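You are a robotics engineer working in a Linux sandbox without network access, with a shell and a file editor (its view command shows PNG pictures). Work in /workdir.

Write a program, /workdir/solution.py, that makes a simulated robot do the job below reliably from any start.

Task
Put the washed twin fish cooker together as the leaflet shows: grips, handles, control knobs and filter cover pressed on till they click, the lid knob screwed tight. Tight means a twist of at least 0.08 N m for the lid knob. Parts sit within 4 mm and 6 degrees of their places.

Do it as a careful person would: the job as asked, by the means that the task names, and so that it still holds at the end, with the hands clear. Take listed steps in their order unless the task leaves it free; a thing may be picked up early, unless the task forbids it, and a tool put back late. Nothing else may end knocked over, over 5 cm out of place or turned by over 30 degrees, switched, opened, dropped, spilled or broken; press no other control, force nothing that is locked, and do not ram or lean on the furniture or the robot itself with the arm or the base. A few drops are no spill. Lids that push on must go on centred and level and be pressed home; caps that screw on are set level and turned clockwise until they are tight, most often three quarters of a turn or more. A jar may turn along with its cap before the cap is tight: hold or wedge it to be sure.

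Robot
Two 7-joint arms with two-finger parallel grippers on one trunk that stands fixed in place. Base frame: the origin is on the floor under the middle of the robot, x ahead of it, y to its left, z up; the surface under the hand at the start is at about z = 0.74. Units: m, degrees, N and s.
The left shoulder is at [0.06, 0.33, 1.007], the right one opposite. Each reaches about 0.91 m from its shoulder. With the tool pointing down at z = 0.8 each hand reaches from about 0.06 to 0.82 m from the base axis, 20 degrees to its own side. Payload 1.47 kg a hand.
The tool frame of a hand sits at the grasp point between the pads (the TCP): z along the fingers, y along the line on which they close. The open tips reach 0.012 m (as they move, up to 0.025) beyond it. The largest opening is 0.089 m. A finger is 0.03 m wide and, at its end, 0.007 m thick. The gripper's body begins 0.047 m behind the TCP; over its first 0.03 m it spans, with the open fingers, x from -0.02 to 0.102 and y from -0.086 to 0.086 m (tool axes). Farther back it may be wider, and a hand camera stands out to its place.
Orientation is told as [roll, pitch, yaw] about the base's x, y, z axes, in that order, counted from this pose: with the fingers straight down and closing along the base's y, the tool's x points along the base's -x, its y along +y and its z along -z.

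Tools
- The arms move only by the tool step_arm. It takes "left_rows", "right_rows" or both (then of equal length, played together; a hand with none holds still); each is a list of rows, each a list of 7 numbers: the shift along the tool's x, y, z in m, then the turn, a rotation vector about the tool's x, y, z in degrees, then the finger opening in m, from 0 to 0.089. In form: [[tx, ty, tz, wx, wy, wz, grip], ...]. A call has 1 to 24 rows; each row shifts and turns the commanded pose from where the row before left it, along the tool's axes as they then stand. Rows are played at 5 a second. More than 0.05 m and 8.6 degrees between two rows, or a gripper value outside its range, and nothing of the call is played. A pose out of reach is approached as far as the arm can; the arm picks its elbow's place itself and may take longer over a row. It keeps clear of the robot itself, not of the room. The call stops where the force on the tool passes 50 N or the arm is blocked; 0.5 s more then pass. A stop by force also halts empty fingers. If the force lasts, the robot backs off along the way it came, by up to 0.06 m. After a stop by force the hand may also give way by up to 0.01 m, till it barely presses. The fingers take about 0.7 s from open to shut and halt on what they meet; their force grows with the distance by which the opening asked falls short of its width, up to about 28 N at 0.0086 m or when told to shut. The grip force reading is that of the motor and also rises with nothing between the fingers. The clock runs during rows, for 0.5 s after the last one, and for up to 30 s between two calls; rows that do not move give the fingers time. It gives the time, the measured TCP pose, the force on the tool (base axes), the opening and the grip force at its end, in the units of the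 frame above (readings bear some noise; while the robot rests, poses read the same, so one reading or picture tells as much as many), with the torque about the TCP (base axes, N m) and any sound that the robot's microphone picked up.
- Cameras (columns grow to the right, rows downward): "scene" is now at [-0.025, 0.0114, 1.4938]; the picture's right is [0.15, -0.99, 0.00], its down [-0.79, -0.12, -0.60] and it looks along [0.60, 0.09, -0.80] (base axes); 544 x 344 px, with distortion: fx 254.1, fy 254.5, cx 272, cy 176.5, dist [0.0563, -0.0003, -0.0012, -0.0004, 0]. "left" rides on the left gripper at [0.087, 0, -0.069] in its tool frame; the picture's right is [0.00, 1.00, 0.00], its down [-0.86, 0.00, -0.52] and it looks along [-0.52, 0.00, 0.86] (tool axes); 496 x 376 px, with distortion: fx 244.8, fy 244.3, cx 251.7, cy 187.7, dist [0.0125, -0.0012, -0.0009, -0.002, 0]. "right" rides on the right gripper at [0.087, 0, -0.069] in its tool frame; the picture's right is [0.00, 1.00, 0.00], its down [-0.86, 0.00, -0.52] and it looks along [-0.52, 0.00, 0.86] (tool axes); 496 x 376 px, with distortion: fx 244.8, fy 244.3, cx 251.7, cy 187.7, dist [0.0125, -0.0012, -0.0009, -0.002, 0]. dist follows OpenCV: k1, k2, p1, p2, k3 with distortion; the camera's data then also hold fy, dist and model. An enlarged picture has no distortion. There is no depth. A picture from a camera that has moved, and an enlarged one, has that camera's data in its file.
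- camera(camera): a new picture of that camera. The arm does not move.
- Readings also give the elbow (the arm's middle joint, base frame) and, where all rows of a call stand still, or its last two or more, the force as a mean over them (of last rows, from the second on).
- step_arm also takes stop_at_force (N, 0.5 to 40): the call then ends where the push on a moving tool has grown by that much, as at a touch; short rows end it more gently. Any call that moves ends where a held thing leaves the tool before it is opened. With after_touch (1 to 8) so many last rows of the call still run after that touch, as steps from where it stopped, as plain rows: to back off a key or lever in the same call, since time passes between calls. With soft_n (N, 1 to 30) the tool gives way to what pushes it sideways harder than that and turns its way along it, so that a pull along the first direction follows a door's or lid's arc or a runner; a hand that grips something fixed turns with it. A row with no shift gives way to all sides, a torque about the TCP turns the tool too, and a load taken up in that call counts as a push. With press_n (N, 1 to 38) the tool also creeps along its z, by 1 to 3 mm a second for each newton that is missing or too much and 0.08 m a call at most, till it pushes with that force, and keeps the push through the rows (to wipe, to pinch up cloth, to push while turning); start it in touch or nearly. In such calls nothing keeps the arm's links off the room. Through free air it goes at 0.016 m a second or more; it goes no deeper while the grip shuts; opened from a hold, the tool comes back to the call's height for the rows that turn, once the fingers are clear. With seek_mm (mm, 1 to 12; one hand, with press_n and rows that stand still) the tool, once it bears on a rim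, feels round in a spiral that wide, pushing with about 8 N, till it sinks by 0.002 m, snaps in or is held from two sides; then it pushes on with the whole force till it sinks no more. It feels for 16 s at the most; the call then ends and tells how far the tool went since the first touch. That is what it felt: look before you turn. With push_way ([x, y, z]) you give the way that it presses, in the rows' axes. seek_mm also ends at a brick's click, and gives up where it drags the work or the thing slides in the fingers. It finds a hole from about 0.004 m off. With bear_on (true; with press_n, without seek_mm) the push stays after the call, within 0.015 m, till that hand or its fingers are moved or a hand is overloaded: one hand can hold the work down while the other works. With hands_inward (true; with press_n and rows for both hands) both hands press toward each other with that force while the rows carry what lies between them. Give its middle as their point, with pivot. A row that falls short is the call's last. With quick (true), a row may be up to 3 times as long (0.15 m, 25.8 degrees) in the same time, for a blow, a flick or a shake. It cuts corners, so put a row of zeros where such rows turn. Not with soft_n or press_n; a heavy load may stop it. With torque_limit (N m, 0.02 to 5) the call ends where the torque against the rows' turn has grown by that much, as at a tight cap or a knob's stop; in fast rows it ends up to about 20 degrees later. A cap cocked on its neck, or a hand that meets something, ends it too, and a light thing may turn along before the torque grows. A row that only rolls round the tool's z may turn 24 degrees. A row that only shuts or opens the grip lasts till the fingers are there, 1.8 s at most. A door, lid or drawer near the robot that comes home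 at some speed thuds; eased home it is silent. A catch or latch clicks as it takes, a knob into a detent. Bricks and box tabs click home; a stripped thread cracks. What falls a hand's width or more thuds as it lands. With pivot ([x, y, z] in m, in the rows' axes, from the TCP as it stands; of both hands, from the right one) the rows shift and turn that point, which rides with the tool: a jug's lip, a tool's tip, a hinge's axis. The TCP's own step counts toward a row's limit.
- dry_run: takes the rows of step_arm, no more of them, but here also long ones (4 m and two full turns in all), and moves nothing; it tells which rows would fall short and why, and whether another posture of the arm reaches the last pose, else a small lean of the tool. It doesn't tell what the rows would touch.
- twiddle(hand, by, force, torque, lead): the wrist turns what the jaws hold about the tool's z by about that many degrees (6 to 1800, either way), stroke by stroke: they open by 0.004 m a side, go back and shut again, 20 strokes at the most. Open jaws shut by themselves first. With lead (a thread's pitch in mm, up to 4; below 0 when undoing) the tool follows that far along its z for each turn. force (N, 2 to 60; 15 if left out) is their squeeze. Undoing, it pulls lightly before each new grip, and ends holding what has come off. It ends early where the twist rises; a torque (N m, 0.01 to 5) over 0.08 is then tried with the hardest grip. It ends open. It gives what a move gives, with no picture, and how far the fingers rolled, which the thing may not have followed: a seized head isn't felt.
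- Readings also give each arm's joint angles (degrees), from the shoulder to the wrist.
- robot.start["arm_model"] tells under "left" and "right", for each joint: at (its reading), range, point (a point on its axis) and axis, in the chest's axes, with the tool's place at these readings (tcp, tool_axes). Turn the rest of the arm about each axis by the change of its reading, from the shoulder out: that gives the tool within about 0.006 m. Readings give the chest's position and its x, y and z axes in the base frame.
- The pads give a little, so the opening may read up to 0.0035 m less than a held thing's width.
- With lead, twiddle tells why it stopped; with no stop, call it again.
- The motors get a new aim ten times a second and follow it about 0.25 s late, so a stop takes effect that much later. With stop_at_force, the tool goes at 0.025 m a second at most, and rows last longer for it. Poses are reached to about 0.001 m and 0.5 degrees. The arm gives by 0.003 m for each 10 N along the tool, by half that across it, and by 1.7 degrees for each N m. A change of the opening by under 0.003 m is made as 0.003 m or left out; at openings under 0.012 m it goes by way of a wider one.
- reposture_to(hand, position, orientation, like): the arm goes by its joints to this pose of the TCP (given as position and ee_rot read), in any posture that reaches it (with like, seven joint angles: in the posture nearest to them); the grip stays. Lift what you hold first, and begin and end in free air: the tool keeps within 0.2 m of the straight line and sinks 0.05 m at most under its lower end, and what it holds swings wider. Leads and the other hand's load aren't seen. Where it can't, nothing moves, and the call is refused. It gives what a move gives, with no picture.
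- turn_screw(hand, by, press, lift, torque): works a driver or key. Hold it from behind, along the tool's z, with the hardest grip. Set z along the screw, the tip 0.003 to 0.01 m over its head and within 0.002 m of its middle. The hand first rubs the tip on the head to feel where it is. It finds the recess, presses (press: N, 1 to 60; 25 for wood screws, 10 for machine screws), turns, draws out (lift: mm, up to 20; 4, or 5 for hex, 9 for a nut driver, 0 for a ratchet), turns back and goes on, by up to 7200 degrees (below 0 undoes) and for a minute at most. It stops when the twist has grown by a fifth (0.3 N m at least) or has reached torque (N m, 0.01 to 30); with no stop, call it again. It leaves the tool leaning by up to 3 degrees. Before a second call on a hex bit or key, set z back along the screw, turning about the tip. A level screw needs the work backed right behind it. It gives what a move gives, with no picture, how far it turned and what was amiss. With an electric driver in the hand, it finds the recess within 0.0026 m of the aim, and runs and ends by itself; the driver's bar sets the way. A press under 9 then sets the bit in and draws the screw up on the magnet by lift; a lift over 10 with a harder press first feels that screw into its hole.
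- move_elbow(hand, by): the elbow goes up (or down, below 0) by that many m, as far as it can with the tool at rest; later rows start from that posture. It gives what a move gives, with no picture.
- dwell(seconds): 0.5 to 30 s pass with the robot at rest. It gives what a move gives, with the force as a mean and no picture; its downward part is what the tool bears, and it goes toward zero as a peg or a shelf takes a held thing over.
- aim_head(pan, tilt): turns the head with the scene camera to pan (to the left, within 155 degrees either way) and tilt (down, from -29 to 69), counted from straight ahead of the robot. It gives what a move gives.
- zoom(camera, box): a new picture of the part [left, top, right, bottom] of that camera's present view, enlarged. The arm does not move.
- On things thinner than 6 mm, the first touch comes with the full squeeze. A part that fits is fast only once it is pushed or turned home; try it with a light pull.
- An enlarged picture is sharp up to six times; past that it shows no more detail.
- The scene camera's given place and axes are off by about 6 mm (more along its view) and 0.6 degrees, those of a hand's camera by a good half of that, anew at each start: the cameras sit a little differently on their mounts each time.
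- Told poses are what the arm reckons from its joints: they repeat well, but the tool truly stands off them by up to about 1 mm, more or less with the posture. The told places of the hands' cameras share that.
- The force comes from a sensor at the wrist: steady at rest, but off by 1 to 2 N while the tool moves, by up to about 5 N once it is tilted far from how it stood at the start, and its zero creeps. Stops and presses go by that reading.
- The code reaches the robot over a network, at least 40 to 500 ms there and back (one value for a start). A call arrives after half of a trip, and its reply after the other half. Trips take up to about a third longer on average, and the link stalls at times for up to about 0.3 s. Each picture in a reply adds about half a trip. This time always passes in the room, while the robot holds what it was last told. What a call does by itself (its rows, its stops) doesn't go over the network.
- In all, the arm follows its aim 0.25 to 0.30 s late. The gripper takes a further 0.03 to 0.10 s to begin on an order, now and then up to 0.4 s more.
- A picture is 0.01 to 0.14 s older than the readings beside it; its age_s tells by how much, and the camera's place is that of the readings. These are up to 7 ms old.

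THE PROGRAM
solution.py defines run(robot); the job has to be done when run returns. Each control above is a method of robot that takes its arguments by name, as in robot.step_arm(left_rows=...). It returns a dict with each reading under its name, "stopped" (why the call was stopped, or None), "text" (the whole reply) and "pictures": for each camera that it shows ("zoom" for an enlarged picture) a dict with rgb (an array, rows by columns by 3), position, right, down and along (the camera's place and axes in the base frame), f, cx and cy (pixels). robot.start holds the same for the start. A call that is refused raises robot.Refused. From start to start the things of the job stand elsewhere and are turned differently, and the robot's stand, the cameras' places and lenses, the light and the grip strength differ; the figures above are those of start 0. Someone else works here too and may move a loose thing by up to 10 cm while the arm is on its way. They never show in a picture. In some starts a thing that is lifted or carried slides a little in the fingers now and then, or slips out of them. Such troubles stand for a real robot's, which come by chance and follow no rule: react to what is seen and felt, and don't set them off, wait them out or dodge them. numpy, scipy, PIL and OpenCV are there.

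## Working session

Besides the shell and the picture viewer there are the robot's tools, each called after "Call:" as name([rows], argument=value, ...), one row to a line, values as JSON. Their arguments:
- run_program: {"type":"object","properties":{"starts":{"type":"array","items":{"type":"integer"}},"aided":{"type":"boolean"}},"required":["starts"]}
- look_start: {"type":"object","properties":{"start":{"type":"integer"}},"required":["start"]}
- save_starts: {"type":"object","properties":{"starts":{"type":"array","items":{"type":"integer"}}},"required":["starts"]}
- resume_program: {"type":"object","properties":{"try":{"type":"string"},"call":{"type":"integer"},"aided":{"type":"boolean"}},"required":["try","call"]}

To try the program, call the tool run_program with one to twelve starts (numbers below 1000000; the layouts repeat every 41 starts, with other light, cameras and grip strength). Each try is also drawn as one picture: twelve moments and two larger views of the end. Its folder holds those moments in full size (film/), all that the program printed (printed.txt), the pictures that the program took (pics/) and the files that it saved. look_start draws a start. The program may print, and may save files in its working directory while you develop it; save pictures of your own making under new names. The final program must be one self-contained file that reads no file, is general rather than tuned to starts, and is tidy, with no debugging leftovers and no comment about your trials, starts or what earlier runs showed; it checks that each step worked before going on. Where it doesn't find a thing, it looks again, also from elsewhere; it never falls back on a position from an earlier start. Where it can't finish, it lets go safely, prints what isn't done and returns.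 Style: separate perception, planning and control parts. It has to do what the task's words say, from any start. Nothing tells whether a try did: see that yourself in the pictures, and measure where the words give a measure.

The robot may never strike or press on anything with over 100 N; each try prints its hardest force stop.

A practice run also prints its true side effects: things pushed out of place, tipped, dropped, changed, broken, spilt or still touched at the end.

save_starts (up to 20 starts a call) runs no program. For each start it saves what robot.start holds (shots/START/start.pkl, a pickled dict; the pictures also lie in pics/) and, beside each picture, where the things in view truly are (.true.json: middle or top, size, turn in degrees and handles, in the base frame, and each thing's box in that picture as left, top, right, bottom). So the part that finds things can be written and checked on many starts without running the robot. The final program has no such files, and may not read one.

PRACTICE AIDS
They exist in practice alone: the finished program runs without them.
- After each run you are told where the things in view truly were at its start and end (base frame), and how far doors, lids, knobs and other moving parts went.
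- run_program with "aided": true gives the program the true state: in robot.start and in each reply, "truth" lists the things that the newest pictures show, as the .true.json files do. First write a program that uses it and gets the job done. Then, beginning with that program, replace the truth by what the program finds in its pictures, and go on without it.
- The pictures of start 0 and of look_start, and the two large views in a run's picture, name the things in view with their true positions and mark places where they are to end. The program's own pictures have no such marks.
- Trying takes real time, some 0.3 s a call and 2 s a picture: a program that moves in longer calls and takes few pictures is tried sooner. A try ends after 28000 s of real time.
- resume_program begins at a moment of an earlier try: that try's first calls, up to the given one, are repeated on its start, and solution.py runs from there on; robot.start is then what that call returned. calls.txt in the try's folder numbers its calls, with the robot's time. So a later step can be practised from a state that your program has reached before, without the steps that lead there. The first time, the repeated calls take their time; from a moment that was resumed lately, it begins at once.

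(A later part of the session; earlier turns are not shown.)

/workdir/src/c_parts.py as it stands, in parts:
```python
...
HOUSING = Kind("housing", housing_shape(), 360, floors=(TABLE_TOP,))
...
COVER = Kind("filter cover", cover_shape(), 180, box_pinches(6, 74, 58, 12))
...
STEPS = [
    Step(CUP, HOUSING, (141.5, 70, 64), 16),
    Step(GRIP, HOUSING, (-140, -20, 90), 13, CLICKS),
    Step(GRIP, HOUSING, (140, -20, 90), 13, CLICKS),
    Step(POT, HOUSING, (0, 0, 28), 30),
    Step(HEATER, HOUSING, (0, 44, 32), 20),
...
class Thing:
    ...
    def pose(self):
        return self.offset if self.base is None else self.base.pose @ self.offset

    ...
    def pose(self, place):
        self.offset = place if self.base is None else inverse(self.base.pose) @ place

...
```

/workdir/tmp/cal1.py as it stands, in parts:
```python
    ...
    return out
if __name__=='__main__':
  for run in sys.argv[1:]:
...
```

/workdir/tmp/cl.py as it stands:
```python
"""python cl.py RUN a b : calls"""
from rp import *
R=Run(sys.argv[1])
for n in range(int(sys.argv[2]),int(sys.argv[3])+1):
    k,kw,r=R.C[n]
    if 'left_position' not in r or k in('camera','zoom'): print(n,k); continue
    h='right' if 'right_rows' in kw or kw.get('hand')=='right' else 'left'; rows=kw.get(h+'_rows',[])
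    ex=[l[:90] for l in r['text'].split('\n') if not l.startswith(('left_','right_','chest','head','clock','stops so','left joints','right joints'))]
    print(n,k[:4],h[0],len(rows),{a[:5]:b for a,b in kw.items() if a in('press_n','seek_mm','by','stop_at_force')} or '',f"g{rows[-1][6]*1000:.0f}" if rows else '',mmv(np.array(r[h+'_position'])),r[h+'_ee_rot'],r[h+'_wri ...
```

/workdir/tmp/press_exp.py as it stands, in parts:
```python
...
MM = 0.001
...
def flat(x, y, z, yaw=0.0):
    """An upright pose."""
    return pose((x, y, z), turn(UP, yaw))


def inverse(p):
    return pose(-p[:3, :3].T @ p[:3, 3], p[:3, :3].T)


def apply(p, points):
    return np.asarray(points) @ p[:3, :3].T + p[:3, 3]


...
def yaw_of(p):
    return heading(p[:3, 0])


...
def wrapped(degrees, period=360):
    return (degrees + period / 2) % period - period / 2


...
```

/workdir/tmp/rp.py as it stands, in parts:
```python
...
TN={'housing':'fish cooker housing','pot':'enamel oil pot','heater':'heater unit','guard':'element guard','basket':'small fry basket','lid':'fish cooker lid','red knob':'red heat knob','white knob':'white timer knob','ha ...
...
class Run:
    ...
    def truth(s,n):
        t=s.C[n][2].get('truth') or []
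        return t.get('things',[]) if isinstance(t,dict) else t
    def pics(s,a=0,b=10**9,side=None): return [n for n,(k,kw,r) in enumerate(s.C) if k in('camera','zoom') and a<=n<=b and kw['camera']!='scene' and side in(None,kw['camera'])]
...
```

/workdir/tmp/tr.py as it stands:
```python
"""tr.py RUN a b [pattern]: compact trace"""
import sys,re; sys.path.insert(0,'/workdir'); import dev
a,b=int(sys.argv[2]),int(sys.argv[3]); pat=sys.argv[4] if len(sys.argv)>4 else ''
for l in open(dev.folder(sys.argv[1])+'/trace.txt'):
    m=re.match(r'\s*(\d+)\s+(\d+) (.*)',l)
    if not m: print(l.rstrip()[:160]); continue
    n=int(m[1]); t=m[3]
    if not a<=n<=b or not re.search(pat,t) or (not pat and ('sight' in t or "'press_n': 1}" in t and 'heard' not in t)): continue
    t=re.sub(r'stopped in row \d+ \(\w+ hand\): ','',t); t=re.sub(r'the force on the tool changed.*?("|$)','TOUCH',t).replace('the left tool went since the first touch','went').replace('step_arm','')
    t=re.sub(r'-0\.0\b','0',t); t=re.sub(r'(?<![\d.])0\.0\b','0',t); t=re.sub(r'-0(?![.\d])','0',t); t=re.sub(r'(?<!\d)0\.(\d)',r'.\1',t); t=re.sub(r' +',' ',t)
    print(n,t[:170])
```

View /workdir/tmp/m.png

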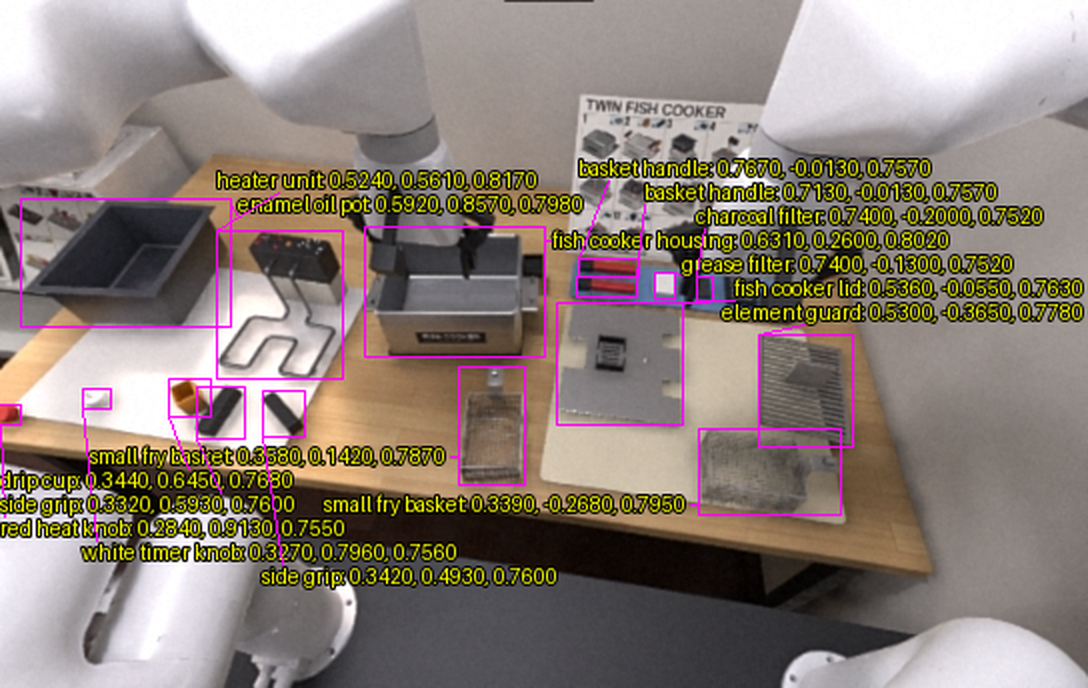

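```bash
cd /workdir && cat > tmp/fin.py <<'E'
"""python fin.py RUN.. : final errors against the seats, from the newest truth (housing frame)"""
from rp import *
def truth_pose(t,kind):
    b=kind.shape.boxes; mid=(b[:,0].min(0)+b[:,1].max(0))/2
    if kind is HOUSING: mid=np.array([6.1,26.25,62.5])*MM
    return flat(*t['centre'],t['yaw'])@pose(-mid)
def errors(truth):
    by=lambda k:[t for t in truth if t['name']==TN.get(k.name,k.name)]
    if not by(HOUSING): return {}
    H=truth_pose(by(HOUSING)[0],HOUSING); seats={HOUSING:[np.eye(4)]}; out={}
    for i,s in enumerate(STEPS):
        seat=seats[s.base][s.which]@pose(np.array(s.seat)*MM); seats.setdefault(s.part,[]).append(seat)
        c=[(inverse(H)@truth_pose(t,s.part),t) for t in by(s.part)]
        if not c: continue
        b=s.part.shape.boxes; mid=(b[:,0].min(0)+b[:,1].max(0))/2
        p,t=min(c,key=lambda c:np.linalg.norm(apply(c[0],mid)-apply(seat,mid)))
        out[i]=np.r_[(apply(p,mid)-apply(seat,mid))/MM,wrapped(yaw_of(p),max(s.part.period,1)),min(t['tilt'],180-t['tilt']) if 'filter' in s.part.name and s.part is not COVER else t['tilt']]
    return out
def final(R,upto=10**9):
    out={}
    for n in R.pics(0,upto): out.update(errors(R.truth(n)))
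    return out
SH='cup gr1 gr2 pot heat red whi guard b1 b2 h1 h2 lid grea char knob cover'.split()
def show(e): return ' '.join(f"{SH[i]}({v[0]:.0f},{v[1]:.0f},{v[2]:.0f};{v[3]:.0f}{'/%d'%v[4] if v[4] else ''}){'!' if np.linalg.norm(v[:3])>3.5 or abs(v[3])>5 or v[4]>5 else ''}" if np.linalg.norm(v[:3])<40 else f'{SH[i]}-' for i,v in sorted(e.items())).replace('-0','0')
if __name__=='__main__':
    for r in sys.argv[1:]: print(r[-7:],show(final(Run(r))))
E
cd tmp && python fin.py 029_start4{1,2,3,4,5,6,7,8,9} 029_start50
```

```text
start41 cup(0,-1,1;0) gr1(0,0,1;0) gr2(1,0,1;-1) pot(1,1,0;0) heat(2,1,0;1) red(1,0,1;1) whi(1,1,1;0) guard(2,2,0;0) b1(0,0,1;-1) b2(1,-1,1;-1) h1(-1,0,1;0) h2(-2,0,1;-1) lid(1,1,1;-1) grea- char- cover-
start42 cup(1,0,1;0) gr1(1,-2,1;0) gr2(2,0,1;1) pot(1,-2,0;-1) heat(2,0,1;0) red(2,-1,1;0) whi(2,0,1;0) guard(1,-1,1;0) b1(1,-2,1;0) b2(3,-1,1;0) h1(1,-2,1;0) h2(4,-1,1;1)! lid(2,-2,1;-1) grea(2,0,1;-1) char(3,-1,1;-1) knob(0,-1,0;0) cover-
start43 cup(0,-4,1;0)! gr1(1,0,1;-1) gr2(0,-2,1;0) pot(0,-2,1;-1) heat(0,1,1;-1) red(1,1,1;-1) whi(1,-1,1;-2) guard(-1,0,0;-1) b1(0,-1,1;-1) b2(0,-2,1;-1) h1(-2,-1,1;-1) h2(-3,-2,1;-1) lid(1,0,1;-1) grea(-1,0,1;-2) char(1,-1,1;-1) cover-
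start44 cup(-1,-1,1;0) gr1(0,1,1;0) gr2(0,-1,1;-1) pot(-1,0,0;0) heat(0,1,0;-1) red(1,1,1;-1) whi(1,0,1;-1) guard(2,-1,0;0) b1(0,0,1;-1) b2(1,0,1;0) h1(-2,0,1;-2) h2(1,1,1;0) lid(1,0,1;0) grea(0,-1,1;-1) char(1,-1,1;0) knob- cover-
start45 cup(0,1,1;0) gr1(0,-1,1;0) gr2(1,0,1;0) pot(0,0,0;-1) heat(0,-1,0;0) red(-1,-2,1;-1) whi(-1,-2,1;0) guard(1,0,0;0) b1(-2,-1,1;-1) b2(-3,-4,1;0)! h1(-3,-1,1;0)! h2(-2,-4,1;0)! lid(0,0,1;0) grea(0,0,1;0) char(-1,0,1;0) cover-
start46 cup(2,1,1;0) gr1(1,0,1;0) gr2(1,0,1;0) pot(1,-1,0;0) heat(2,1,0;0) red(2,0,1;-11)! whi(2,0,1;0) guard- b1- b2- h1- h2- lid- grea- char- knob- cover-
start47 cup(1,-2,1;-1) gr1(0,0,1;0) gr2(0,-2,1;0) pot(-2,-2,0;-1) heat(1,1,0;-1) red(2,0,1;-2) whi(2,-1,1;-1) guard(0,-2,0;-1) b1- b2- h1- h2- lid- grea- char-
start48 cup(1,-1,1;0) gr1(0,0,1;0) gr2(0,-1,1;0) pot(-2,0,0;-1) heat(1,2,0;0) red(1,1,1;0) whi(1,0,1;1) guard(2,-11,0;0)! b1(0,-8,1;0)! b2(-1,-8,1;-3)! h1(0,-8,1;0)! h2(-8,-8,1;-4)! lid(0,0,1;0) grea(0,1,1;0) char(1,0,1;0) knob(0,0,0;0) cover-
start49 cup(0,0,1;0) gr1(0,0,1;0) gr2(1,-1,1;0) pot(1,0,0;-1) heat(2,1,0;0) red(2,-1,1;1) whi(2,0,1;0) guard(2,1,0;0) b1(2,-3,1;0) b2(3,-3,1;0)! h1(3,-2,1;0) h2(2,-3,1;0)! lid(1,0,1;0) grea(2,0,1;0) char(2,1,1;-1) cover-
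start50 cup(0,1,1;0) gr1(0,-3,1;0) gr2(1,0,1;1) pot(2,0,0;0) heat(0,0,0;0) red(0,-1,1;1) whi(0,-1,1;1) guard(1,0,0;1) b1- b2- h1- h2- lid- grea- char- knob- cover-
```

```bash
cd /workdir && grep -n STEP runs/029_start48/trace.txt | sed -n 8,14p | cut -c1-60; python tmp/tr.py 029_start48 300 600 'gauge (guard|basket|handle|pot)|landed|STEP|> |plan' | cut -c1-150
```

```text
182: 350   581 STEP 7 guard real 1017s
204: 421   697 STEP 8 basket real 1134s
215: 449   742 STEP 9 basket real 1186s
226: 479   790 STEP 10 handle real 1244s
242: 509   835 STEP 11 handle real 1296s
258: 541   880 STEP 12 lid real 1343s
273: 584   964 STEP 13 grease filter real 1456s
311  > (277.5 851.8 777.9) F [.1, .2, .8] w 29.6 ["TOUCH]
315  plan left FINAL hold (0 0 30)y0t180 tilt 0 open 52/30 to (644 223 900)y-90t0 .4s
341  > (644.0 222.9 931.0) F [0, .2, .7] w 30.0 ["TOUCH]
341  landed True (.1 .8 1.6)[.2 0 .1]
342  > {'press_n': 24} (643.3 223.0 929.1) F [2.6, .7, 22.4] w 30.0 ['heard: snap']
343  > {'press_n': 1} (643.6 222.9 928.7) F [2.3, 1.1, 2.4] w 30.0 []
350 STEP 7 guard real 1017s
350  plan right stage hold (0 -1 58)y-90t175 tilt 5 open 26/4 to (300 200 740)y-90t0 1.9s
372  > (299.5 200.1 798.2) F [.4, .1, .1] w 4.2 ["TOUCH]
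376  plan left FINAL hold (0 0 60)y90t180 tilt 0 open 26/4 to (506 262 786)y-90t0 .3s
385  plan left FINAL hold (0 -2 59)y90t170 tilt 10 open 26/4 to (506 262 786)y-90t0 .4s
415  > (504.6 261.2 845.9) F [.3, 0, .4] w 4.2 ["TOUCH]
415  landed True (0 .7 .2)[.3 0 .5]
421  gauge guard .81 (.1 -.5 0)[0 0 .4]ERR(0 1 0)y0t0/0 seat (.5 .1 0)[0 0 .4]
421 STEP 8 basket real 1134s
421  plan left FINAL hold (0 -61 88)y90t180 tilt 0 open 46/24 to (502 316 789)y-90t0 .3s
443  > (442.2 315.0 877.1) F [.1, -.1, .2] w 23.9 ["TOUCH]
443  landed True (.6 1.4 .6)[.3 0 0]
449  gauge basket .75 (.6 .3 0)[0 0 .4]ERR(0 0 0)y0t0/0 seat (-.3 .6 0)[0 0 .4]
449 STEP 9 basket real 1186s
449  plan left FINAL hold (0 -52 97)y90t160 tilt 20 open 46/24 to (502 209 789)y-90t0 .3s
472  > (448.9 209.7 885.7) F [.6, -.1, .2] w 23.9 ["TOUCH]
472  landed True (-.1 .1 .4)[.2 -.1 0]
479  gauge basket .71 (-.3 .1 0)[0 0 0]ERR(1 -1 0)y0t0/0 seat (-.1 -.3 0)[0 0 0]
479 STEP 10 handle real 1244s
479  plan left FINAL hold (0 45 30)y90t180 tilt 4 open 46/24 to (370 315 872)y-90t0 .4s
494  gauge basket .69 (.4 0 0)[0 0 .1]ERR(1 -1 0)y0t0/0 seat (-.2 1.0 0)[0 0 .5]
499  gauge basket .65 (0 -.1 0)[0 0 0]ERR(1 -1 0)y0t0/0 seat (-.2 1.0 0)[0 0 .5]
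500  > (415.7 314.2 902.5) F [0, -.2, .9] w 23.9 ["TOUCH]
500  landed True (.5 .2 -.5)[-.1 .2 .1]
501  > {'press_n': 24} (415.1 314.3 901.3) F [-3.8, 0, 25.3] w 23.9 ['heard: snap']
502  > {'press_n': 1} (415.2 314.3 901.4) F [-.5, -.2, .6] w 23.9 []
509  gauge basket .72 (0 0 0)[0 0 .2]ERR(1 0 0)y-1t0/0 seat (-.2 1.0 0)[0 0 .7]
509  gauge handle .76 (.1 -.1 0)[0 0 0]ERR(1 0 0)y0t0/0 seat (.1 .1 0)[0 0 0]
509 STEP 11 handle real 1296s
509  plan left FINAL hold (0 45 28)y90t180 tilt 0 open 46/24 to (368 210 872)y-90t0 .2s
524  gauge basket .65 (-.2 .3 0)[0 0 .2]ERR(1 0 0)y0t0/0 seat (-.4 -.5 0)[0 0 .2]
529  gauge basket .66 (.3 0 0)[0 0 0]ERR(1 0 0)y0t0/0 seat (-.4 -.2 0)[0 0 .2]
531  > (413.6 209.3 900.5) F [.1, 0, 1.1] w 23.9 ["TOUCH]
531  landed True (-.3 -.1 1.0)[-.2 .1 -.3]
532  > {'press_n': 24} (413.3 208.9 899.3) F [-3.4, 1.5, 26.5] w 23.9 ['heard: snap']
533  > {'press_n': 1} (413.2 209.0 899.5) F [-.5, .1, .6] w 23.9 []
541  gauge basket .64 (-.6 -.3 0)[0 0 .1]ERR(1 -1 0)y0t0/0 seat (-.1 -.8 0)[0 0 .3]
541  gauge handle .65 (-.1 0 0)[0 0 -.1]ERR(0 -1 0)y0t0/0 seat (0 -.1 0)[0 0 -.1]
541 STEP 12 lid real 1343s
541  plan left FINAL hold (0 23 32)y90t175 tilt 5 open 88/66 to (511 262 861)y-90t0 .3s
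564  > (533.2 262.2 898.9) F [-.3, .2, -2.2] w 66.1 ["TOUCH]
565  > {'press_n': 8, 'seek_mm': 5} (537.6 263.8 892.7) F [-8.0, 2.2, 5.2] w 66.1 ['went: [.0042, .001, -.0034]']
566  > {'press_n': 1} (536.7 263.3 893.9) F [-4.0, 1.1, -2.8] w 66.1 []
566  landed True (-1.8 3.0 1.0)[-.5 .3 -1.6]
584 STEP 13 grease filter real 1456s
584  plan right stage hold (0 0 27)y180t180 tilt 0 open 63/41 to (525 0 748)y90t0 .4s
```

```bash
cd /workdir && python tmp/tr.py 029_start48 541 584 | cut -c1-150; cd tmp; python - <<'E'
from fin import *
R=Run('029_start48')
for n in R.pics(538,590):
    e=errors(R.truth(n)); print(n,show({i:e[i] for i in (3,7,8,9,12) if i in e}))
E
python cl.py 029_start48 556 580 | cut -c1-130
```

```text
541  gauge basket .64 (-.6 -.3 0)[0 0 .1]ERR(1 -1 0)y0t0/0 seat (-.1 -.8 0)[0 0 .3]
541  gauge handle .65 (-.1 0 0)[0 0 -.1]ERR(0 -1 0)y0t0/0 seat (0 -.1 0)[0 0 -.1]
541 STEP 12 lid real 1343s
541  plan left FINAL hold (0 23 32)y90t175 tilt 5 open 88/66 to (511 262 861)y-90t0 .3s
546  measure lid .82 (486 -56 748)y0t0 (-.4 0 .1)[.1 0 0] ERR(0 -1 -1)y0t0/0
552  gripped 66.1 27.5 [-1.4, 1.0, 4.3]
555  load .72 (0 0 0)[0 0 0] ERR(1 0 0)y0t0/0
560  load .71 (0 0 0)[0 0 0] ERR(1 -1 0)y0t0/0
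564  > (533.2 262.2 898.9) F [-.3, .2, -2.2] w 66.1 ["TOUCH]
565  > {'press_n': 8, 'seek_mm': 5} (537.6 263.8 892.7) F [-8.0, 2.2, 5.2] w 66.1 ['went: [.0042, .001, -.0034]']
566  landed True (-1.8 3.0 1.0)[-.5 .3 -1.6]
572  gauge housing .64 (.4 .3 0)[0 0 -.1]ERR(2 -1 1)y0t0/0
572  gauge lid .91 (2.3 1.5 0)[0 0 -1.2]ERR(1 0 -1)y0t0/0 seat (-1.5 2.3 0)[0 0 -1.2]
584  gauge housing .64 (.1 0 0)[0 0 0]ERR(2 0 1)y0t0/0
584  gauge lid .87 (0 -.1 0)[0 .1 .1]ERR(1 0 -1)y0t0/0 seat (.2 .4 0)[0 0 -.2]
584 STEP 13 grease filter real 1456s
584  plan right stage hold (0 0 27)y180t180 tilt 0 open 63/41 to (525 0 748)y90t0 .4s
540 pot(1,1,0;0) guard(2,0,0;0) b1(1,1,1;1) b2(0,-1,1;0) lid-
541 pot(1,1,0;0) guard(2,0,0;0) b1(1,1,1;1) b2(0,-1,1;0) lid-
545 pot(1,1,0;0) guard(2,0,0;0) b1(1,1,1;1) b2(0,-1,1;0) lid-
546 pot(1,1,0;0) guard(2,0,0;0) b1(1,1,1;1) b2(0,-1,1;0) lid-
555 pot(1,1,0;0) guard(2,0,0;0) b1(1,1,1;1) b2(0,-1,1;0) lid-
560 pot(1,1,0;0) guard(2,0,0;0) b1(1,1,1;1) b2(0,-1,1;0) lid(1,-1,17;0)!
572 pot(-2,1,0;0) guard(1,0,0;0) b1(-1,-4,1;0)! b2(-2,-8,1;-1)! lid(-1,2,1;-1)
584 pot(-2,1,0;0) guard(1,0,0;0) b1(-1,-4,1;0)! b2(-2,-8,1;-1)! lid(1,0,1;0)
590 pot(-2,1,0;0) guard(1,0,0;0) b1(-1,-4,1;0)! b2(-2,-8,1;-1)! lid(1,0,1;0)
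556 step l 2  g0 (533.1 262.5 970.9) [0.1, -5.0, 179.7] [0.1, 0.0, -3.2] w 66.1 27.6
557 step l 2  g0 (533.3 262.4 969.5) [0.1, -5.0, 179.7] [0.2, 0.1, -3.3] w 66.1 28.4
558 step l 2  g0 (533.4 262.7 970.7) [0.1, -5.0, 179.7] [0.1, -0.1, -3.2] w 66.1 27.4
559 step l 10 {'stop_': 6} g0 (533.3 261.7 909.6) [0.0, -5.0, 179.7] [0.2, -0.1, -3.0] w 66.1 28.1
560 camera
561 step l 2 {'stop_': 6} g0 (534.2 263.4 911.0) [0.1, -4.9, -179.8] [0.1, -0.1, -3.1] w 66.1 27.6
562 step l 2 {'stop_': 6} g0 (533.3 261.9 909.3) [0.2, -5.3, 179.7] [0.1, -0.1, -3.1] w 66.1 28.1
563 step l 2 {'stop_': 6} g0 (533.0 262.4 910.9) [-0.2, -4.7, 179.8] [0.2, 0.0, -3.4] w 66.1 27.6
564 step l 15 {'stop_': 4} g0 (533.2 262.2 898.9) [0.1, -5.2, 179.7] [-0.3, 0.2, -2.2] w 66.1 27.6 stopped in row 8 (left hand): t
565 step l 6 {'press': 8, 'seek_': 5} g0 (537.6 263.8 892.7) [-0.2, -5.1, 178.8] [-8.0, 2.2, 5.2] w 66.1 27.5 the left tool went s
566 step l 6 {'press': 1} g0 (536.7 263.3 893.9) [-0.3, -5.5, 178.3] [-4.0, 1.1, -2.8] w 66.1 28.2
567 step l 1  g74 (536.6 263.2 894.3) [-0.2, -5.3, 178.3] [0.2, 0.0, 0.0] w 73.7 0.0
568 step l 3  g74 (543.9 260.8 942.5) [-0.4, -4.8, 177.3] [0.2, -0.1, 0.1] w 73.7 0.1
569 step l 2  g74 (540.7 263.3 938.3) [-0.2, -5.3, 178.3] [0.2, -0.3, 0.2] w 73.7 0.0
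570 step l 2  g74 (540.9 263.3 939.6) [-0.2, -5.3, 178.3] [0.3, 0.1, 0.2] w 73.7 0.2
571 step l 8  g74 (467.8 271.9 1058.2) [-0.5, 28.0, 171.0] [0.2, 0.0, 0.3] w 73.7 0.1
572 zoom
573 step l 8  g74 (540.4 262.9 938.2) [0.3, -5.2, 178.6] [0.2, 0.0, 0.2] w 73.7 0.0
574 step l 8 {'stop_': 5} g74 (536.3 264.3 892.6) [0.1, -4.8, 178.6] [0.1, 0.0, 0.4] w 73.7 0.1
575 step l 2 {'stop_': 5} g74 (536.9 262.8 892.6) [-0.3, -4.9, 178.6] [0.1, 0.0, 0.4] w 73.7 0.1
576 step l 2 {'stop_': 5} g74 (536.0 262.8 892.7) [0.3, -5.2, 178.5] [0.2, 0.1, 0.4] w 73.7 0.0
577 step l 1  g0 (536.0 263.1 893.1) [0.2, -5.1, 178.6] [-1.0, 0.3, 3.5] w 66.1 27.9
578 step l 3 {'stop_': 9} g0 (534.0 261.9 893.1) [0.2, -5.0, 179.5] [-0.5, 0.4, 2.0] w 66.1 27.9
579 step l 1  g74 (534.1 261.9 893.1) [0.2, -5.0, 179.6] [0.2, -0.1, 0.4] w 73.7 0.0
580 step l 3  g74 (537.5 261.8 937.8) [0.2, -5.0, 179.6] [0.2, 0.0, 0.1] w 73.7 0.0
```

```bash
cd /workdir/tmp && cat > ser.py <<'E'
"""python ser.py RUN first_step idx.. : changes of the true errors over time"""
from fin import *
R=Run(sys.argv[1]); idx=[int(a) for a in sys.argv[3:]]; last={}
steps={int(l.split()[0]):' '.join(l.split()[2:5]) for l in open(R.dir+'/trace.txt') if ' STEP ' in l}
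a=[n for n,s in steps.items() if s.split()[1]==sys.argv[2]][0]
for n in R.pics(a):
    e={i:v for i,v in errors(R.truth(n)).items() if i in idx and np.linalg.norm(v[:3])<40 and v[2]<4}
    ch={i:v for i,v in e.items() if i not in last or np.abs(v-last[i]).max()>1.6}
    if ch: print(n,steps[max(k for k in steps if k<n or k==a)],show(ch)); last.update(ch)
E
for s in 48 45 49 42; do echo == $s; python ser.py 029_start$s 7 3 7 8 9 12; done; cd ..; for s in 41 42 43 44 45 48 49; do a=$(grep "STEP 12" runs/029_start$s/trace.txt | awk '{print $1}'); b=$(grep "STEP 13" runs/029_start$s/trace.txt | awk '{print $1}'); echo == $s; python tmp/tr.py 029_start$s $a $b '> |landed' | grep -v "press_n': 1}"; done
```

```text
== 48
350 STEP 7 guard pot(1,1,0;0)
421 STEP 7 guard guard(2,0,0;0)
449 STEP 8 basket b1(0,1,1;0)
479 STEP 9 basket b2(0,-1,1;0)
572 STEP 12 lid pot(-2,1,0;0) b1(-1,-4,1;0)! b2(-2,-8,1;-1)! lid(-1,2,1;-1)
584 STEP 12 lid lid(1,0,1;0)
750 STEP 15 lid b2(-2,-5,1;-6)! lid(-2,1,1;-1)
786 STEP 15 lid guard(2,-11,0;0)! b1(0,-8,1;0)! b2(-2,-8,1;-4)!
800 STEP 15 lid lid(0,0,1;0)
== 45
278 STEP 7 guard pot(-1,-1,0;1)
335 STEP 7 guard guard(1,0,0;0)
361 STEP 8 basket b1(-1,-2,1;0)
393 STEP 9 basket b2(1,-2,1;0)
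470 STEP 11 handle b2(-1,-1,1;1)
525 STEP 12 lid lid(0,0,1;0)
775 STEP 15 lid pot(0,0,0;-1) b2(-3,-4,1;0)! lid(0,-1,1;-2)
873 STEP 16 filter lid(0,0,1;0)
== 49
283 STEP 7 guard pot(-2,0,0;0)
356 STEP 7 guard guard(1,1,0;0)
385 STEP 8 basket b1(1,0,1;0)
416 STEP 9 basket b2(2,0,1;-1)
446 STEP 10 handle b1(1,-2,1;0)
504 STEP 12 lid b1(3,-1,1;1) b2(4,-1,1;0)! lid(-2,1,1;1)
514 STEP 12 lid pot(1,1,0;0) lid(1,1,1;0)
735 STEP 15 lid b2(3,-3,1;0)! lid(1,0,1;-2)
804 STEP 16 filter lid(1,0,1;0)
== 42
340 STEP 7 guard pot(1,-1,0;0)
393 STEP 7 guard guard(1,-1,1;0)
422 STEP 8 basket b1(1,-1,1;0)
452 STEP 9 basket b2(1,-4,1;0)!
466 STEP 9 basket pot(1,-3,0;0)
557 STEP 11 handle b2(3,-1,1;1)
589 STEP 12 lid lid(3,0,1;0)
== 41
578  > (627.0 264.5 893.0) F [-.2, 0, -2.2] w 65.9 ["TOUCH]
578  landed True (-.6 .2 .2)[0 .1 -.2]
== 42
582  > (566.2 217.2 892.6) F [.5, -.1, -3.3] w 66.0 ["TOUCH]
582  landed True (.3 .2 .3)[-.1 0 -.3]
== 43
687  > (628.2 247.5 897.0) F [.2, -.1, -1.5] w 65.9 ["TOUCH]
687  landed True (-1.8 .8 4.2)[.3 1.0 -.2]
== 44
622  > (565.1 233.0 892.9) F [.5, .3, -3.0] w 65.9 ["TOUCH]
622  landed True (0 .1 .2)[-.2 0 .5]
== 45
490  > (450.2 -80.3 781.4) F [-.5, .7, -1.6] w 66.1 ["TOUCH]
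518  > (505.2 240.6 892.8) F [.2, 1.2, -2.3] w 66.1 ["TOUCH]
518  landed True (.4 -.4 0)[-.1 -.1 0]
== 48
564  > (533.2 262.2 898.9) F [-.3, .2, -2.2] w 66.1 ["TOUCH]
565  > {'press_n': 8, 'seek_mm': 5} (537.6 263.8 892.7) F [-8.0, 2.2, 5.2] w 66.1 ['went: [.0042, .001, -.0034]']
566  landed True (-1.8 3.0 1.0)[-.5 .3 -1.6]
== 49
476  > (494.2 209.3 1056.0) F [-1.5, -.4, -.2] w 87.8 ['hardest press of base, trunk or arm so far: 68 N']
477  > reposture_to (486.3 -79.0 1019.9) F [-1.0, -.2, -.3] w 87.8 ['hardest press of base, trunk or arm so far: 68 N']
478  > (487.4 -77.8 824.4) F [-.9, -.3, -.1] w 87.8 ['hardest press of base, trunk or arm so far: 68 N']
481  > (486.4 -77.9 824.5) F [-.9, -.2, -.4] w 87.8 ['hardest press of base, trunk or arm so far: 68 N']
482  > (485.6 -78.3 825.7) F [-1.3, 0, -.4] w 87.8 ['hardest press of base, trunk or arm so far: 68 N']
483  > (486.6 -77.5 824.6) F [-1.3, -.3, -.3] w 87.8 ['hardest press of base, trunk or arm so far: 68 N']
484  > (485.4 -81.5 779.4) F [-1.1, .1, -.3] w 87.8 ['hardest press of base, trunk or arm so far: 68 N']
485  > (486.4 -81.3 779.7) F [-1.3, -.1, -.2] w 87.8 ['hardest press of base, trunk or arm so far: 68 N']
486  > (486.5 -81.4 779.8) F [-1.0, -.2, -.3] w 87.8 ['hardest press of base, trunk or arm so far: 68 N']
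487  > (486.5 -81.2 780.3) F [-1.1, -.1, -.1] w 66.1 ['hardest press of base, trunk or arm so far: 68 N']
488  > (486.7 -81.9 970.0) F [-.6, -.1, -3.9] w 66.1 ['hardest press of base, trunk or arm so far: 68 N']
489  > (560.7 195.1 969.2) F [-.9, 0, -3.7] w 66.1 ['hardest press of base, trunk or arm so far: 68 N']
491  > (559.9 194.9 970.2) F [-1.2, .2, -3.8] w 66.1 ['hardest press of base, trunk or arm so far: 68 N']
492  > (560.0 195.1 970.1) F [-1.1, -.1, -3.7] w 66.1 ['hardest press of base, trunk or arm so far: 68 N']
493  > (560.1 194.9 970.0) F [-1.1, -.2, -3.8] w 66.1 ['hardest press of base, trunk or arm so far: 68 N']
494  > (560.3 195.2 910.4) F [-.9, -.3, -3.8] w 66.1 ['hardest press of base, trunk or arm so far: 68 N']
496  > (560.7 194.9 900.3) F [-.7, -.4, -3.6] w 66.1 ['hardest press of base, trunk or arm so far: 68 N', "TOUCH]
497  > {'press_n': 8, 'seek_mm': 5} (560.9 199.2 892.9) F [-1.2, .2, -.9] w 66.1 ['went: [-.0001, .0039, -.0057]', 'hardest press of base, trunk or arm so far: 68 N', 'it san
498  landed True (-3.1 .9 -.3)[.1 -.3 1.9]
499  > (561.2 199.1 892.8) F [-1.1, 0, -.4] w 73.5 ['hardest press of base, trunk or arm so far: 68 N']
500  > (564.9 198.7 937.2) F [-1.1, .1, -.5] w 73.5 ['hardest press of base, trunk or arm so far: 68 N']
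501  > (564.8 199.8 938.0) F [-.9, .1, -.4] w 73.5 ['hardest press of base, trunk or arm so far: 68 N']
502  > (565.9 198.8 937.0) F [-1.2, 0, -.5] w 73.5 ['hardest press of base, trunk or arm so far: 68 N']
503  > (494.7 209.3 1056.5) F [-1.3, -.5, -.4] w 73.5 ['hardest press of base, trunk or arm so far: 68 N']
505  > (564.3 199.0 937.2) F [-1.1, .1, 0] w 73.5 ['hardest press of base, trunk or arm so far: 68 N']
506  > (561.1 198.6 893.0) F [-.9, .1, -.3] w 73.5 ['hardest press of base, trunk or arm so far: 68 N']
507  > (561.2 198.6 893.0) F [-1.4, -.3, 2.0] w 66.1 ['hardest press of base, trunk or arm so far: 68 N']
508  > (559.5 196.2 893.1) F [-1.9, 2.1, -.3] w 66.1 ['hardest press of base, trunk or arm so far: 68 N']
509  > (559.9 194.3 893.0) F [-.7, .5, .1] w 66.1 ['hardest press of base, trunk or arm so far: 68 N']
510  > (560.3 195.5 892.9) F [-1.3, -1.1, -.1] w 66.1 ['hardest press of base, trunk or arm so far: 68 N']
511  > (560.3 195.7 892.9) F [-1.0, -.3, -.3] w 73.5 ['hardest press of base, trunk or arm so far: 68 N']
512  > (564.1 195.4 937.9) F [-.9, 0, -.2] w 73.5 ['hardest press of base, trunk or arm so far: 68 N']
513  > (494.1 209.2 1056.1) F [-1.3, -.6, -.3] w 73.5 ['hardest press of base, trunk or arm so far: 68 N']
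```

```bash
cd /workdir; sed -i "s/if not l.startswith(('left_','right_','chest','head','clock','stops so','left joints','right joints'))/if not l.startswith(('left_','right_','chest','head','clock','stops so','left joints','right joints','hardest press'))/" devhooks.py tmp/cl.py; sed -i "s/^for l in open(dev.folder/for l in open(dev.folder/; s/    n=int(m\[1\]); t=m\[3\]/    n=int(m[1]); t=re.sub(r\"'hardest press[^']*',? ?\",'',m[3])\n    if t.endswith('[]') and 'press' not in t and 'twiddle' not in t: continue/" tmp/tr.py; python tmp/tr.py 029_start48 715 802 | cut -c1-170; echo; python tmp/tr.py 029_start45 750 790 '> |landed|lid'
```

```text
715  gauge housing .64 (-.2 .1 0)[0 0 0]ERR(2 0 1)y0t0/0
716  gauge lid .67 (.2 -.1 0)[0 0 .1]ERR(0 0 -1)y0t0/0 seat (.2 .2 0)[0 0 -.1]
716  gauge charcoal filter .42 (0 -1.1 0)[0 0 -.1]ERR(0 0 0)y1t0/180 seat (1.1 0 0)[0 0 -.1]
716 STEP 15 lid knob real 1641s
716  plan right stage hold (-12 20 30)y-60t110 tilt 30 open 39/34 to (450 -100 748)y0t0 .6s
723  measure lid knob .63 (715 -396 747)y-23t62 (-2.1 .9 0)[.1 .4 -1.1] ERR(-1 0 0)y0t62/63
729  gripped 31.9 28.6 [.9, .1, 2.1]
733  load .75 (0 0 0)[0 0 0] ERR(-1 0 1)y0t0/2
737  > (438.6 -79.1 779.9) F [.6, -.1, .7] w 31.9 ["TOUCH]
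741  plan left FINAL hold (0 0 38)y60t180 tilt 0 open 56/34 to (469 262 872)y-90t0 .3s
741 SETBACK the right hand has no safe route
750  gauge housing .64 (0 0 0)[0 0 0]ERR(2 0 0)y0t0/0
750  gauge lid .71 (.6 2.6 0)[0 0 -1.1]ERR(0 0 -1)y0t0/0 seat (-2.4 .8 0)[0 0 -1.2]
755  measure lid knob .84 (452 -100 748)y0t0 (1.6 -.3 0)[0 0 .3] 
755  plan left FINAL hold (0 0 38)y60t180 tilt 0 open 56/34 to (470 266 872)y-91t0 .3s
762  measure lid knob .87 (451 -100 748)y1t0 (-.5 .7 0)[0 0 .2] ERR(0 0 0)y0t0/0
768  gripped 33.4 27.7 [-.1, .3, .7]
771  load .59 (0 0 0)[0 0 0] ERR(1 0 0)y0t0/0
771  gauge lid .69 (.1 .2 0)[0 0 0]ERR(0 0 -1)y0t0/0 seat (-2.6 .9 0)[0 0 -1.2]
774  load .67 (0 0 0)[0 0 0] ERR(1 0 0)y0t0/0
774  gauge lid .70 (.1 .2 0)[0 0 0]ERR(0 0 -1)y0t0/0 seat (-2.8 1.0 0)[0 0 -1.2]
778  > (470.6 266.1 913.8) F [-.1, -.1, .8] w 33.4 ["TOUCH]
778  landed True (-.3 .6 3.3)[0 -.1 -.3]
779  > {'press_n': 4} (470.6 266.1 913.8) F [.1, .9, 4.1] w 33.8 []
781  > twiddle {'by': 720} (470.0 266.3 912.3) F [.1, .7, .4] w 49.0 ['fingers rolled: 720.0', 'strokes: 6']
782  > twiddle {'by': 720} (469.1 266.2 910.0) F [.1, .5, .5] w 50.2 ['fingers rolled: 673.0', 'strokes: 7', 'stopped: the twist at the wrist rose to the torque asked for
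786  gauge housing .64 (.2 .2 0)[0 0 0]ERR(2 0 1)y0t0/0
787  gauge lid .75 (-.5 -.1 0)[0 0 .3]ERR(1 0 -1)y0t0/0 seat (-2.6 .5 0)[0 0 -.9]
787  gauge lid knob .85 (-.3 .1 0)[0 0 0]ERR(1 0 0)y0t0/0 seat (-.1 -.3 0)[0 0 0]
800  gauge housing .64 (.2 0 0)[0 0 0]ERR(2 0 1)y0t0/0
800  gauge lid .76 (.1 -.1 0)[0 0 -.1]ERR(1 0 -1)y0t0/0 seat (-.3 .4 0)[0 0 .1]
800 STEP 16 filter cover real 1971s
800  plan right stage hold (0 0 22)y-90t180 tilt 0 open 89/74 to (475 -75 748)y150t0 .6s

754  gauge lid .59 (-.6 -.2 0)[0 0 -.2]ERR(0 -1 -1)y0t0/0 seat (-.2 0 0)[0 0 -.3]
759  gauge lid .64 (-.1 .2 0)[0 0 .1]ERR(0 0 -1)y0t0/0 seat (-.4 .2 0)[0 0 -.1]
763  > (489.1 178.6 913.4) F [.2, .4, .3] w 33.6 ["TOUCH]
763  landed True (.1 0 3.6)[.2 .3 0]
764  > {'press_n': 4} (488.7 178.7 913.4) F [.6, -.2, 3.6] w 33.6 []
765  > {'press_n': 1} (488.8 178.7 913.4) F [-.2, .7, .5] w 33.6 []
766  > twiddle {'by': 720} (489.2 178.5 911.2) F [-.6, .5, .5] w 48.6 ['fingers rolled: 720.0', 'strokes: 5']
767  > twiddle {'by': 720} (487.6 178.4 909.1) F [-.4, .5, .3] w 49.3 ['fingers rolled: 720.0', 'strokes: 5']
768  > twiddle {'by': 720} (487.5 178.8 909.2) F [-.4, .5, .2] w 49.3 ['fingers rolled: 1.0', 'strokes: 2', 'stopped: the twist at the wrist rose to the torque asked for']
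776  gauge lid .75 (.8 0 0)[0 0 -2.2]ERR(0 1 -1)y0t0/0 seat (.4 .4 0)[0 0 -2.3]
776  gauge lid knob .90 (.1 -.1 0)[0 0 0] seat (.1 -.1 0)[0 0 0]
```

```bash
cd /workdir/tmp; python - <<'E'
from fin import *
R=Run('029_start48')
for n in R.pics(712,802):
    e=errors(R.truth(n)); print(n,show({i:e[i] for i in (3,7,8,9,11,12) if i in e}))
E
python cl.py 029_start48 736 750 | cut -c1-130
```

```text
715 pot(-2,1,0;0) guard(1,0,0;0) b1(-1,-4,1;0)! b2(-2,-8,1;-1)! h2(-4,-8,1;-1)! lid(1,0,1;0)
716 pot(-2,1,0;0) guard(1,0,0;0) b1(-1,-4,1;0)! b2(-2,-8,1;-1)! h2(-4,-8,1;-1)! lid(1,0,1;0)
722 pot(-2,1,0;0) guard(1,0,0;0) b1(-1,-4,1;0)! b2(-2,-8,1;-1)! h2(-4,-8,1;-1)! lid(1,0,1;0)
723 pot(-2,1,0;0) guard(1,0,0;0) b1(-1,-4,1;0)! b2(-2,-8,1;-1)! h2(-4,-8,1;-1)! lid(1,0,1;0)
733 pot(-2,1,0;0) guard(1,0,0;0) b1(-1,-4,1;0)! b2(-2,-8,1;-1)! h2(-4,-8,1;-1)! lid(1,0,1;0)
750 pot(-2,1,0;0) guard(1,0,0;0) b1(-1,-4,1;0)! b2(-2,-5,1;-6)! h2(-15,-4,1;-7)! lid(-2,1,1;-1)
754 pot(-2,1,0;0) guard(1,0,0;0) b1(-1,-4,1;0)! b2(-2,-5,1;-6)! h2(-15,-4,1;-7)! lid(-2,1,1;-1)
755 pot(-2,1,0;0) guard(1,0,0;0) b1(-1,-4,1;0)! b2(-2,-5,1;-6)! h2(-15,-4,1;-7)! lid(-2,1,1;-1)
761 pot(-2,1,0;0) guard(1,0,0;0) b1(-1,-4,1;0)! b2(-2,-5,1;-6)! h2(-15,-4,1;-7)! lid(-2,1,1;-1)
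762 pot(-2,1,0;0) guard(1,0,0;0) b1(-1,-4,1;0)! b2(-2,-5,1;-6)! h2(-15,-4,1;-7)! lid(-2,1,1;-1)
771 pot(-2,1,0;0) guard(1,0,0;0) b1(-1,-4,1;0)! b2(-2,-5,1;-6)! h2(-15,-4,1;-7)! lid(-2,1,1;-1)
774 pot(-2,1,0;0) guard(1,0,0;0) b1(-1,-4,1;0)! b2(-2,-5,1;-6)! h2(-15,-4,1;-7)! lid(-2,1,1;-1)
786 pot(-2,0,0;-1) guard(2,-11,0;0)! b1(0,-8,1;0)! b2(-2,-8,1;-4)! h2(-11,-8,1;-5)! lid(-2,0,1;-1)
787 pot(-2,0,0;-1) guard(2,-11,0;0)! b1(0,-8,1;0)! b2(-2,-8,1;-4)! h2(-11,-8,1;-5)! lid(-2,0,1;-1)
800 pot(-2,0,0;-1) guard(2,-11,0;0)! b1(0,-8,1;0)! b2(-1,-8,1;-3)! h2(-8,-8,1;-4)! lid(0,0,1;0)
736 step r 2 {'stop_': 5} g0 (438.0 -79.2 790.5) [0.6, 70.1, 120.7] [0.7, 0.0, -0.2] w 31.9 27.4
737 step r 14 {'stop_': 4} g0 (438.6 -79.1 779.9) [0.5, 70.3, 120.7] [0.6, -0.1, 0.7] w 31.9 28.1 stopped in row 8 (right hand): t
738 step r 1  g39 (438.6 -79.0 779.9) [0.5, 70.3, 120.7] [0.5, 0.2, 0.1] w 38.8 0.0
739 step r 3  g39 (416.5 -42.5 794.5) [0.5, 70.3, 120.7] [0.4, 0.0, 0.1] w 38.8 0.1
740 step r 2  g39 (417.6 -42.3 795.8) [0.5, 70.3, 120.6] [0.6, 0.1, 0.0] w 38.8 0.0
741 step r 2  g39 (417.6 -42.2 794.8) [0.5, 70.3, 120.7] [0.5, 0.1, 0.0] w 38.8 0.1
742 step r 7 {'stop_': 10} g39 (402.8 -17.4 805.0) [0.5, 70.3, 120.7] [0.6, 0.0, 0.1] w 38.8 0.1
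743 step r 2 {'stop_': 10} g39 (404.5 -18.4 804.8) [0.5, 70.3, 120.6] [0.6, -0.1, 0.1] w 38.8 0.0
744 step r 2 {'stop_': 10} g39 (402.7 -17.7 804.8) [0.5, 70.3, 120.7] [0.6, 0.1, 0.0] w 38.8 0.1
745 step r 9  g39 (403.2 -17.9 1020.1) [0.3, 70.1, 120.7] [0.7, 0.0, 0.1] w 38.8 0.0
746 repo r 0   (497.7 -42.3 928.6) [19.3, 25.5, 149.3] [0.7, -0.2, 0.4] w 38.8 0.0
747 repo r 0   (593.6 -62.3 1043.6) [-11.9, 12.3, 158.2] [0.6, 0.1, 0.4] w 38.8 0.3
748 repo r 0   (499.6 -239.6 1557.6) [-161.5, 90.0, 30.2] [0.2, 0.8, -0.5] w 38.8 0.1
749 repo l 0   (468.5 272.8 1058.6) [0.0, 28.2, 171.6] [-0.1, 0.3, 0.6] w 48.6 0.1
750 zoom
```

```bash
cd /workdir; ls -la tmp/*leaf* tmp/lf* 2>/dev/null; python -c "
from PIL import Image; print(Image.open('tmp/leaflet.png').size)"; grep -l -i leaflet tmp/*.py *.py
```

```text
-rw-r--r-- 1 agent agent 2822419 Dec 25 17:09 tmp/leaflet.png
(1760, 1200)
tmp/plantest.py
tmp/press_exp.py
tmp/rp.py
tmp/sol_029.py
tmp/t3.py
tmp/t5.py
devhooks.py
solution.py
```

View /workdir/tmp/leaflet.png

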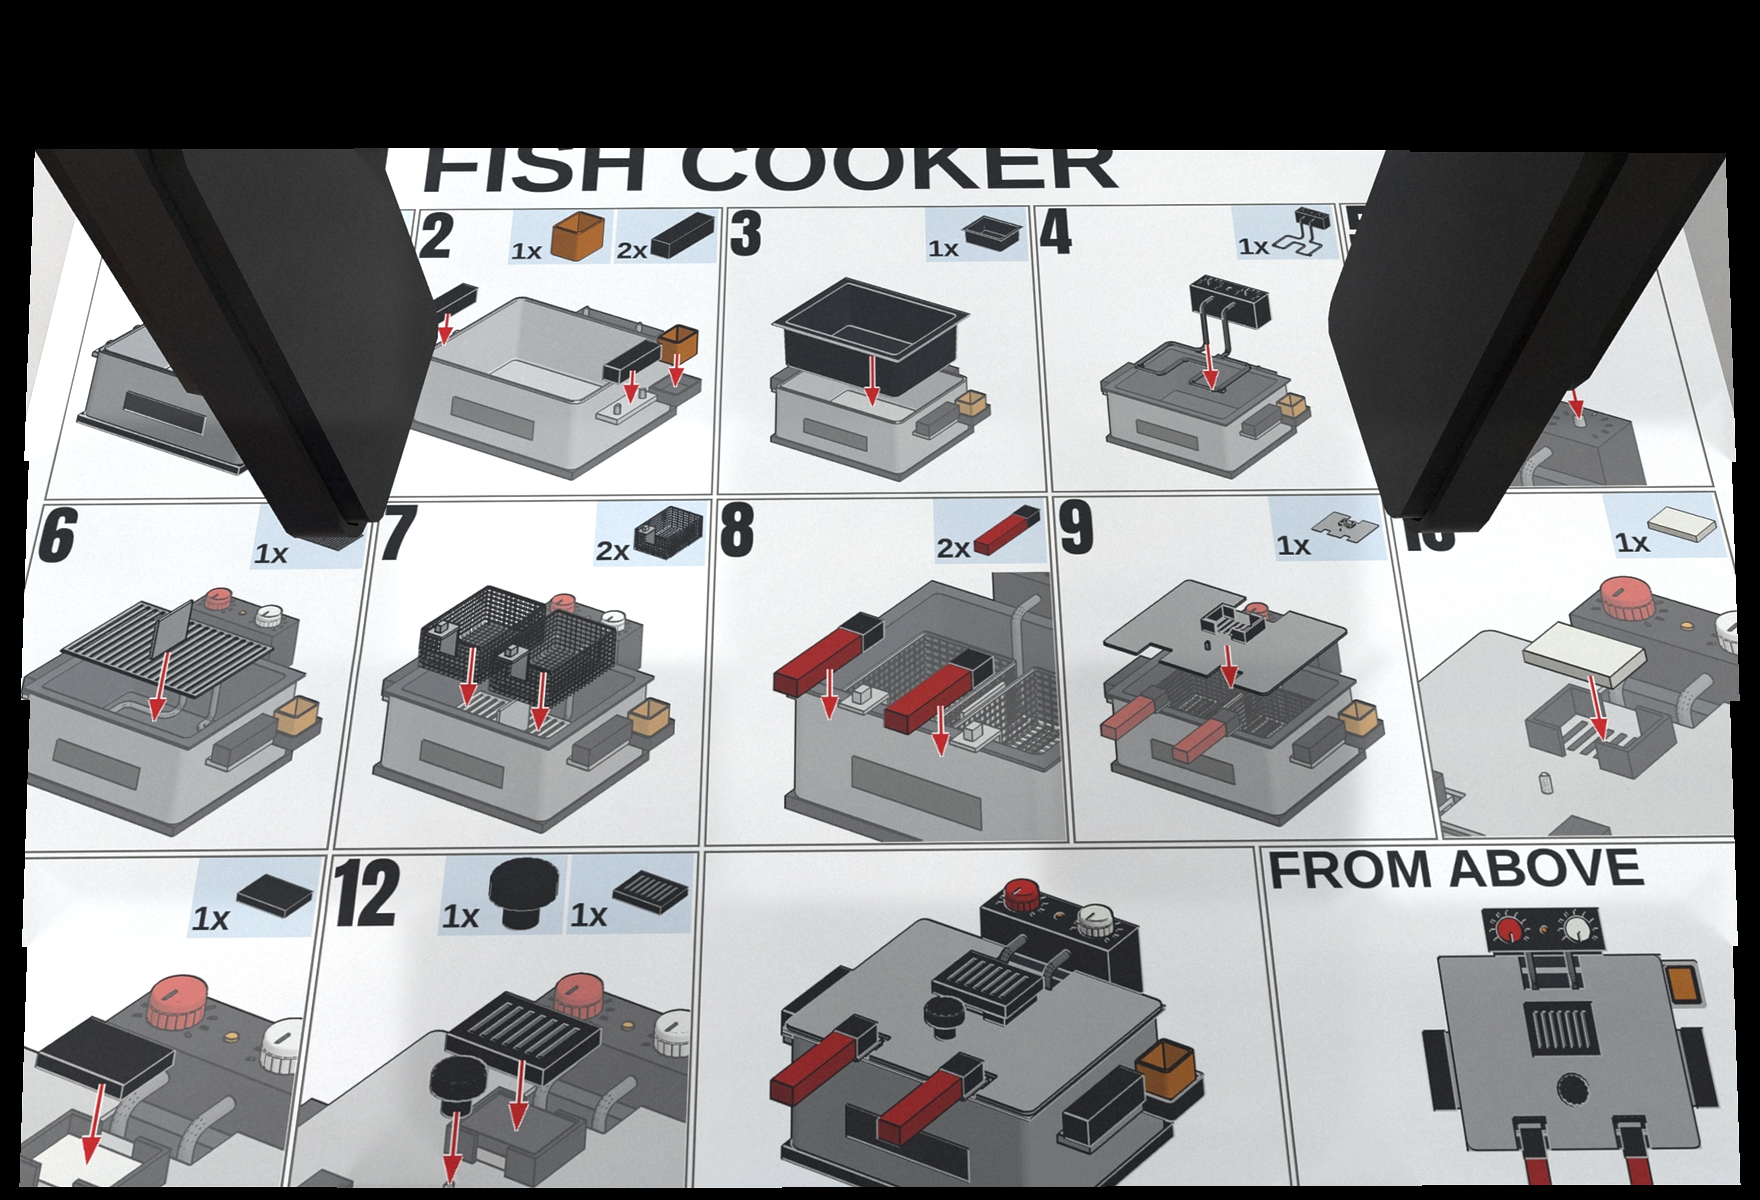

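```bash
cd /workdir; python - <<'E'
import cv2,numpy as np
im=cv2.imread('tmp/leaflet.png')
a=cv2.resize(im[890:1190,1400:1740],None,fx=3.4,fy=3.4,interpolation=cv2.INTER_CUBIC)
a=((a/255.)**0.6*255).astype('u1')
cv2.imwrite('tmp/m.png',a)
E
ls runs | head -12; ls runs/00[1-6]*/ | head -50
```

```text
002_start1
003_start0
004_start0
005_start0
006_start0
007_start0
008_start4
009_start0
010_start0
011_start0
012_start0
013_start0
runs/002_start1/:
pics

runs/003_start0/:
calls.txt
film
film.png
pics
printed.txt
solution.py

runs/004_start0/:
calls.txt
film
film.png
pics
printed.txt
solution.py

runs/005_start0/:
calls.txt
film
film.png
pics
printed.txt
solution.py

runs/006_start0/:
calls.txt
film
film.png
pics
printed.txt
shots.pkl
solution.py
```

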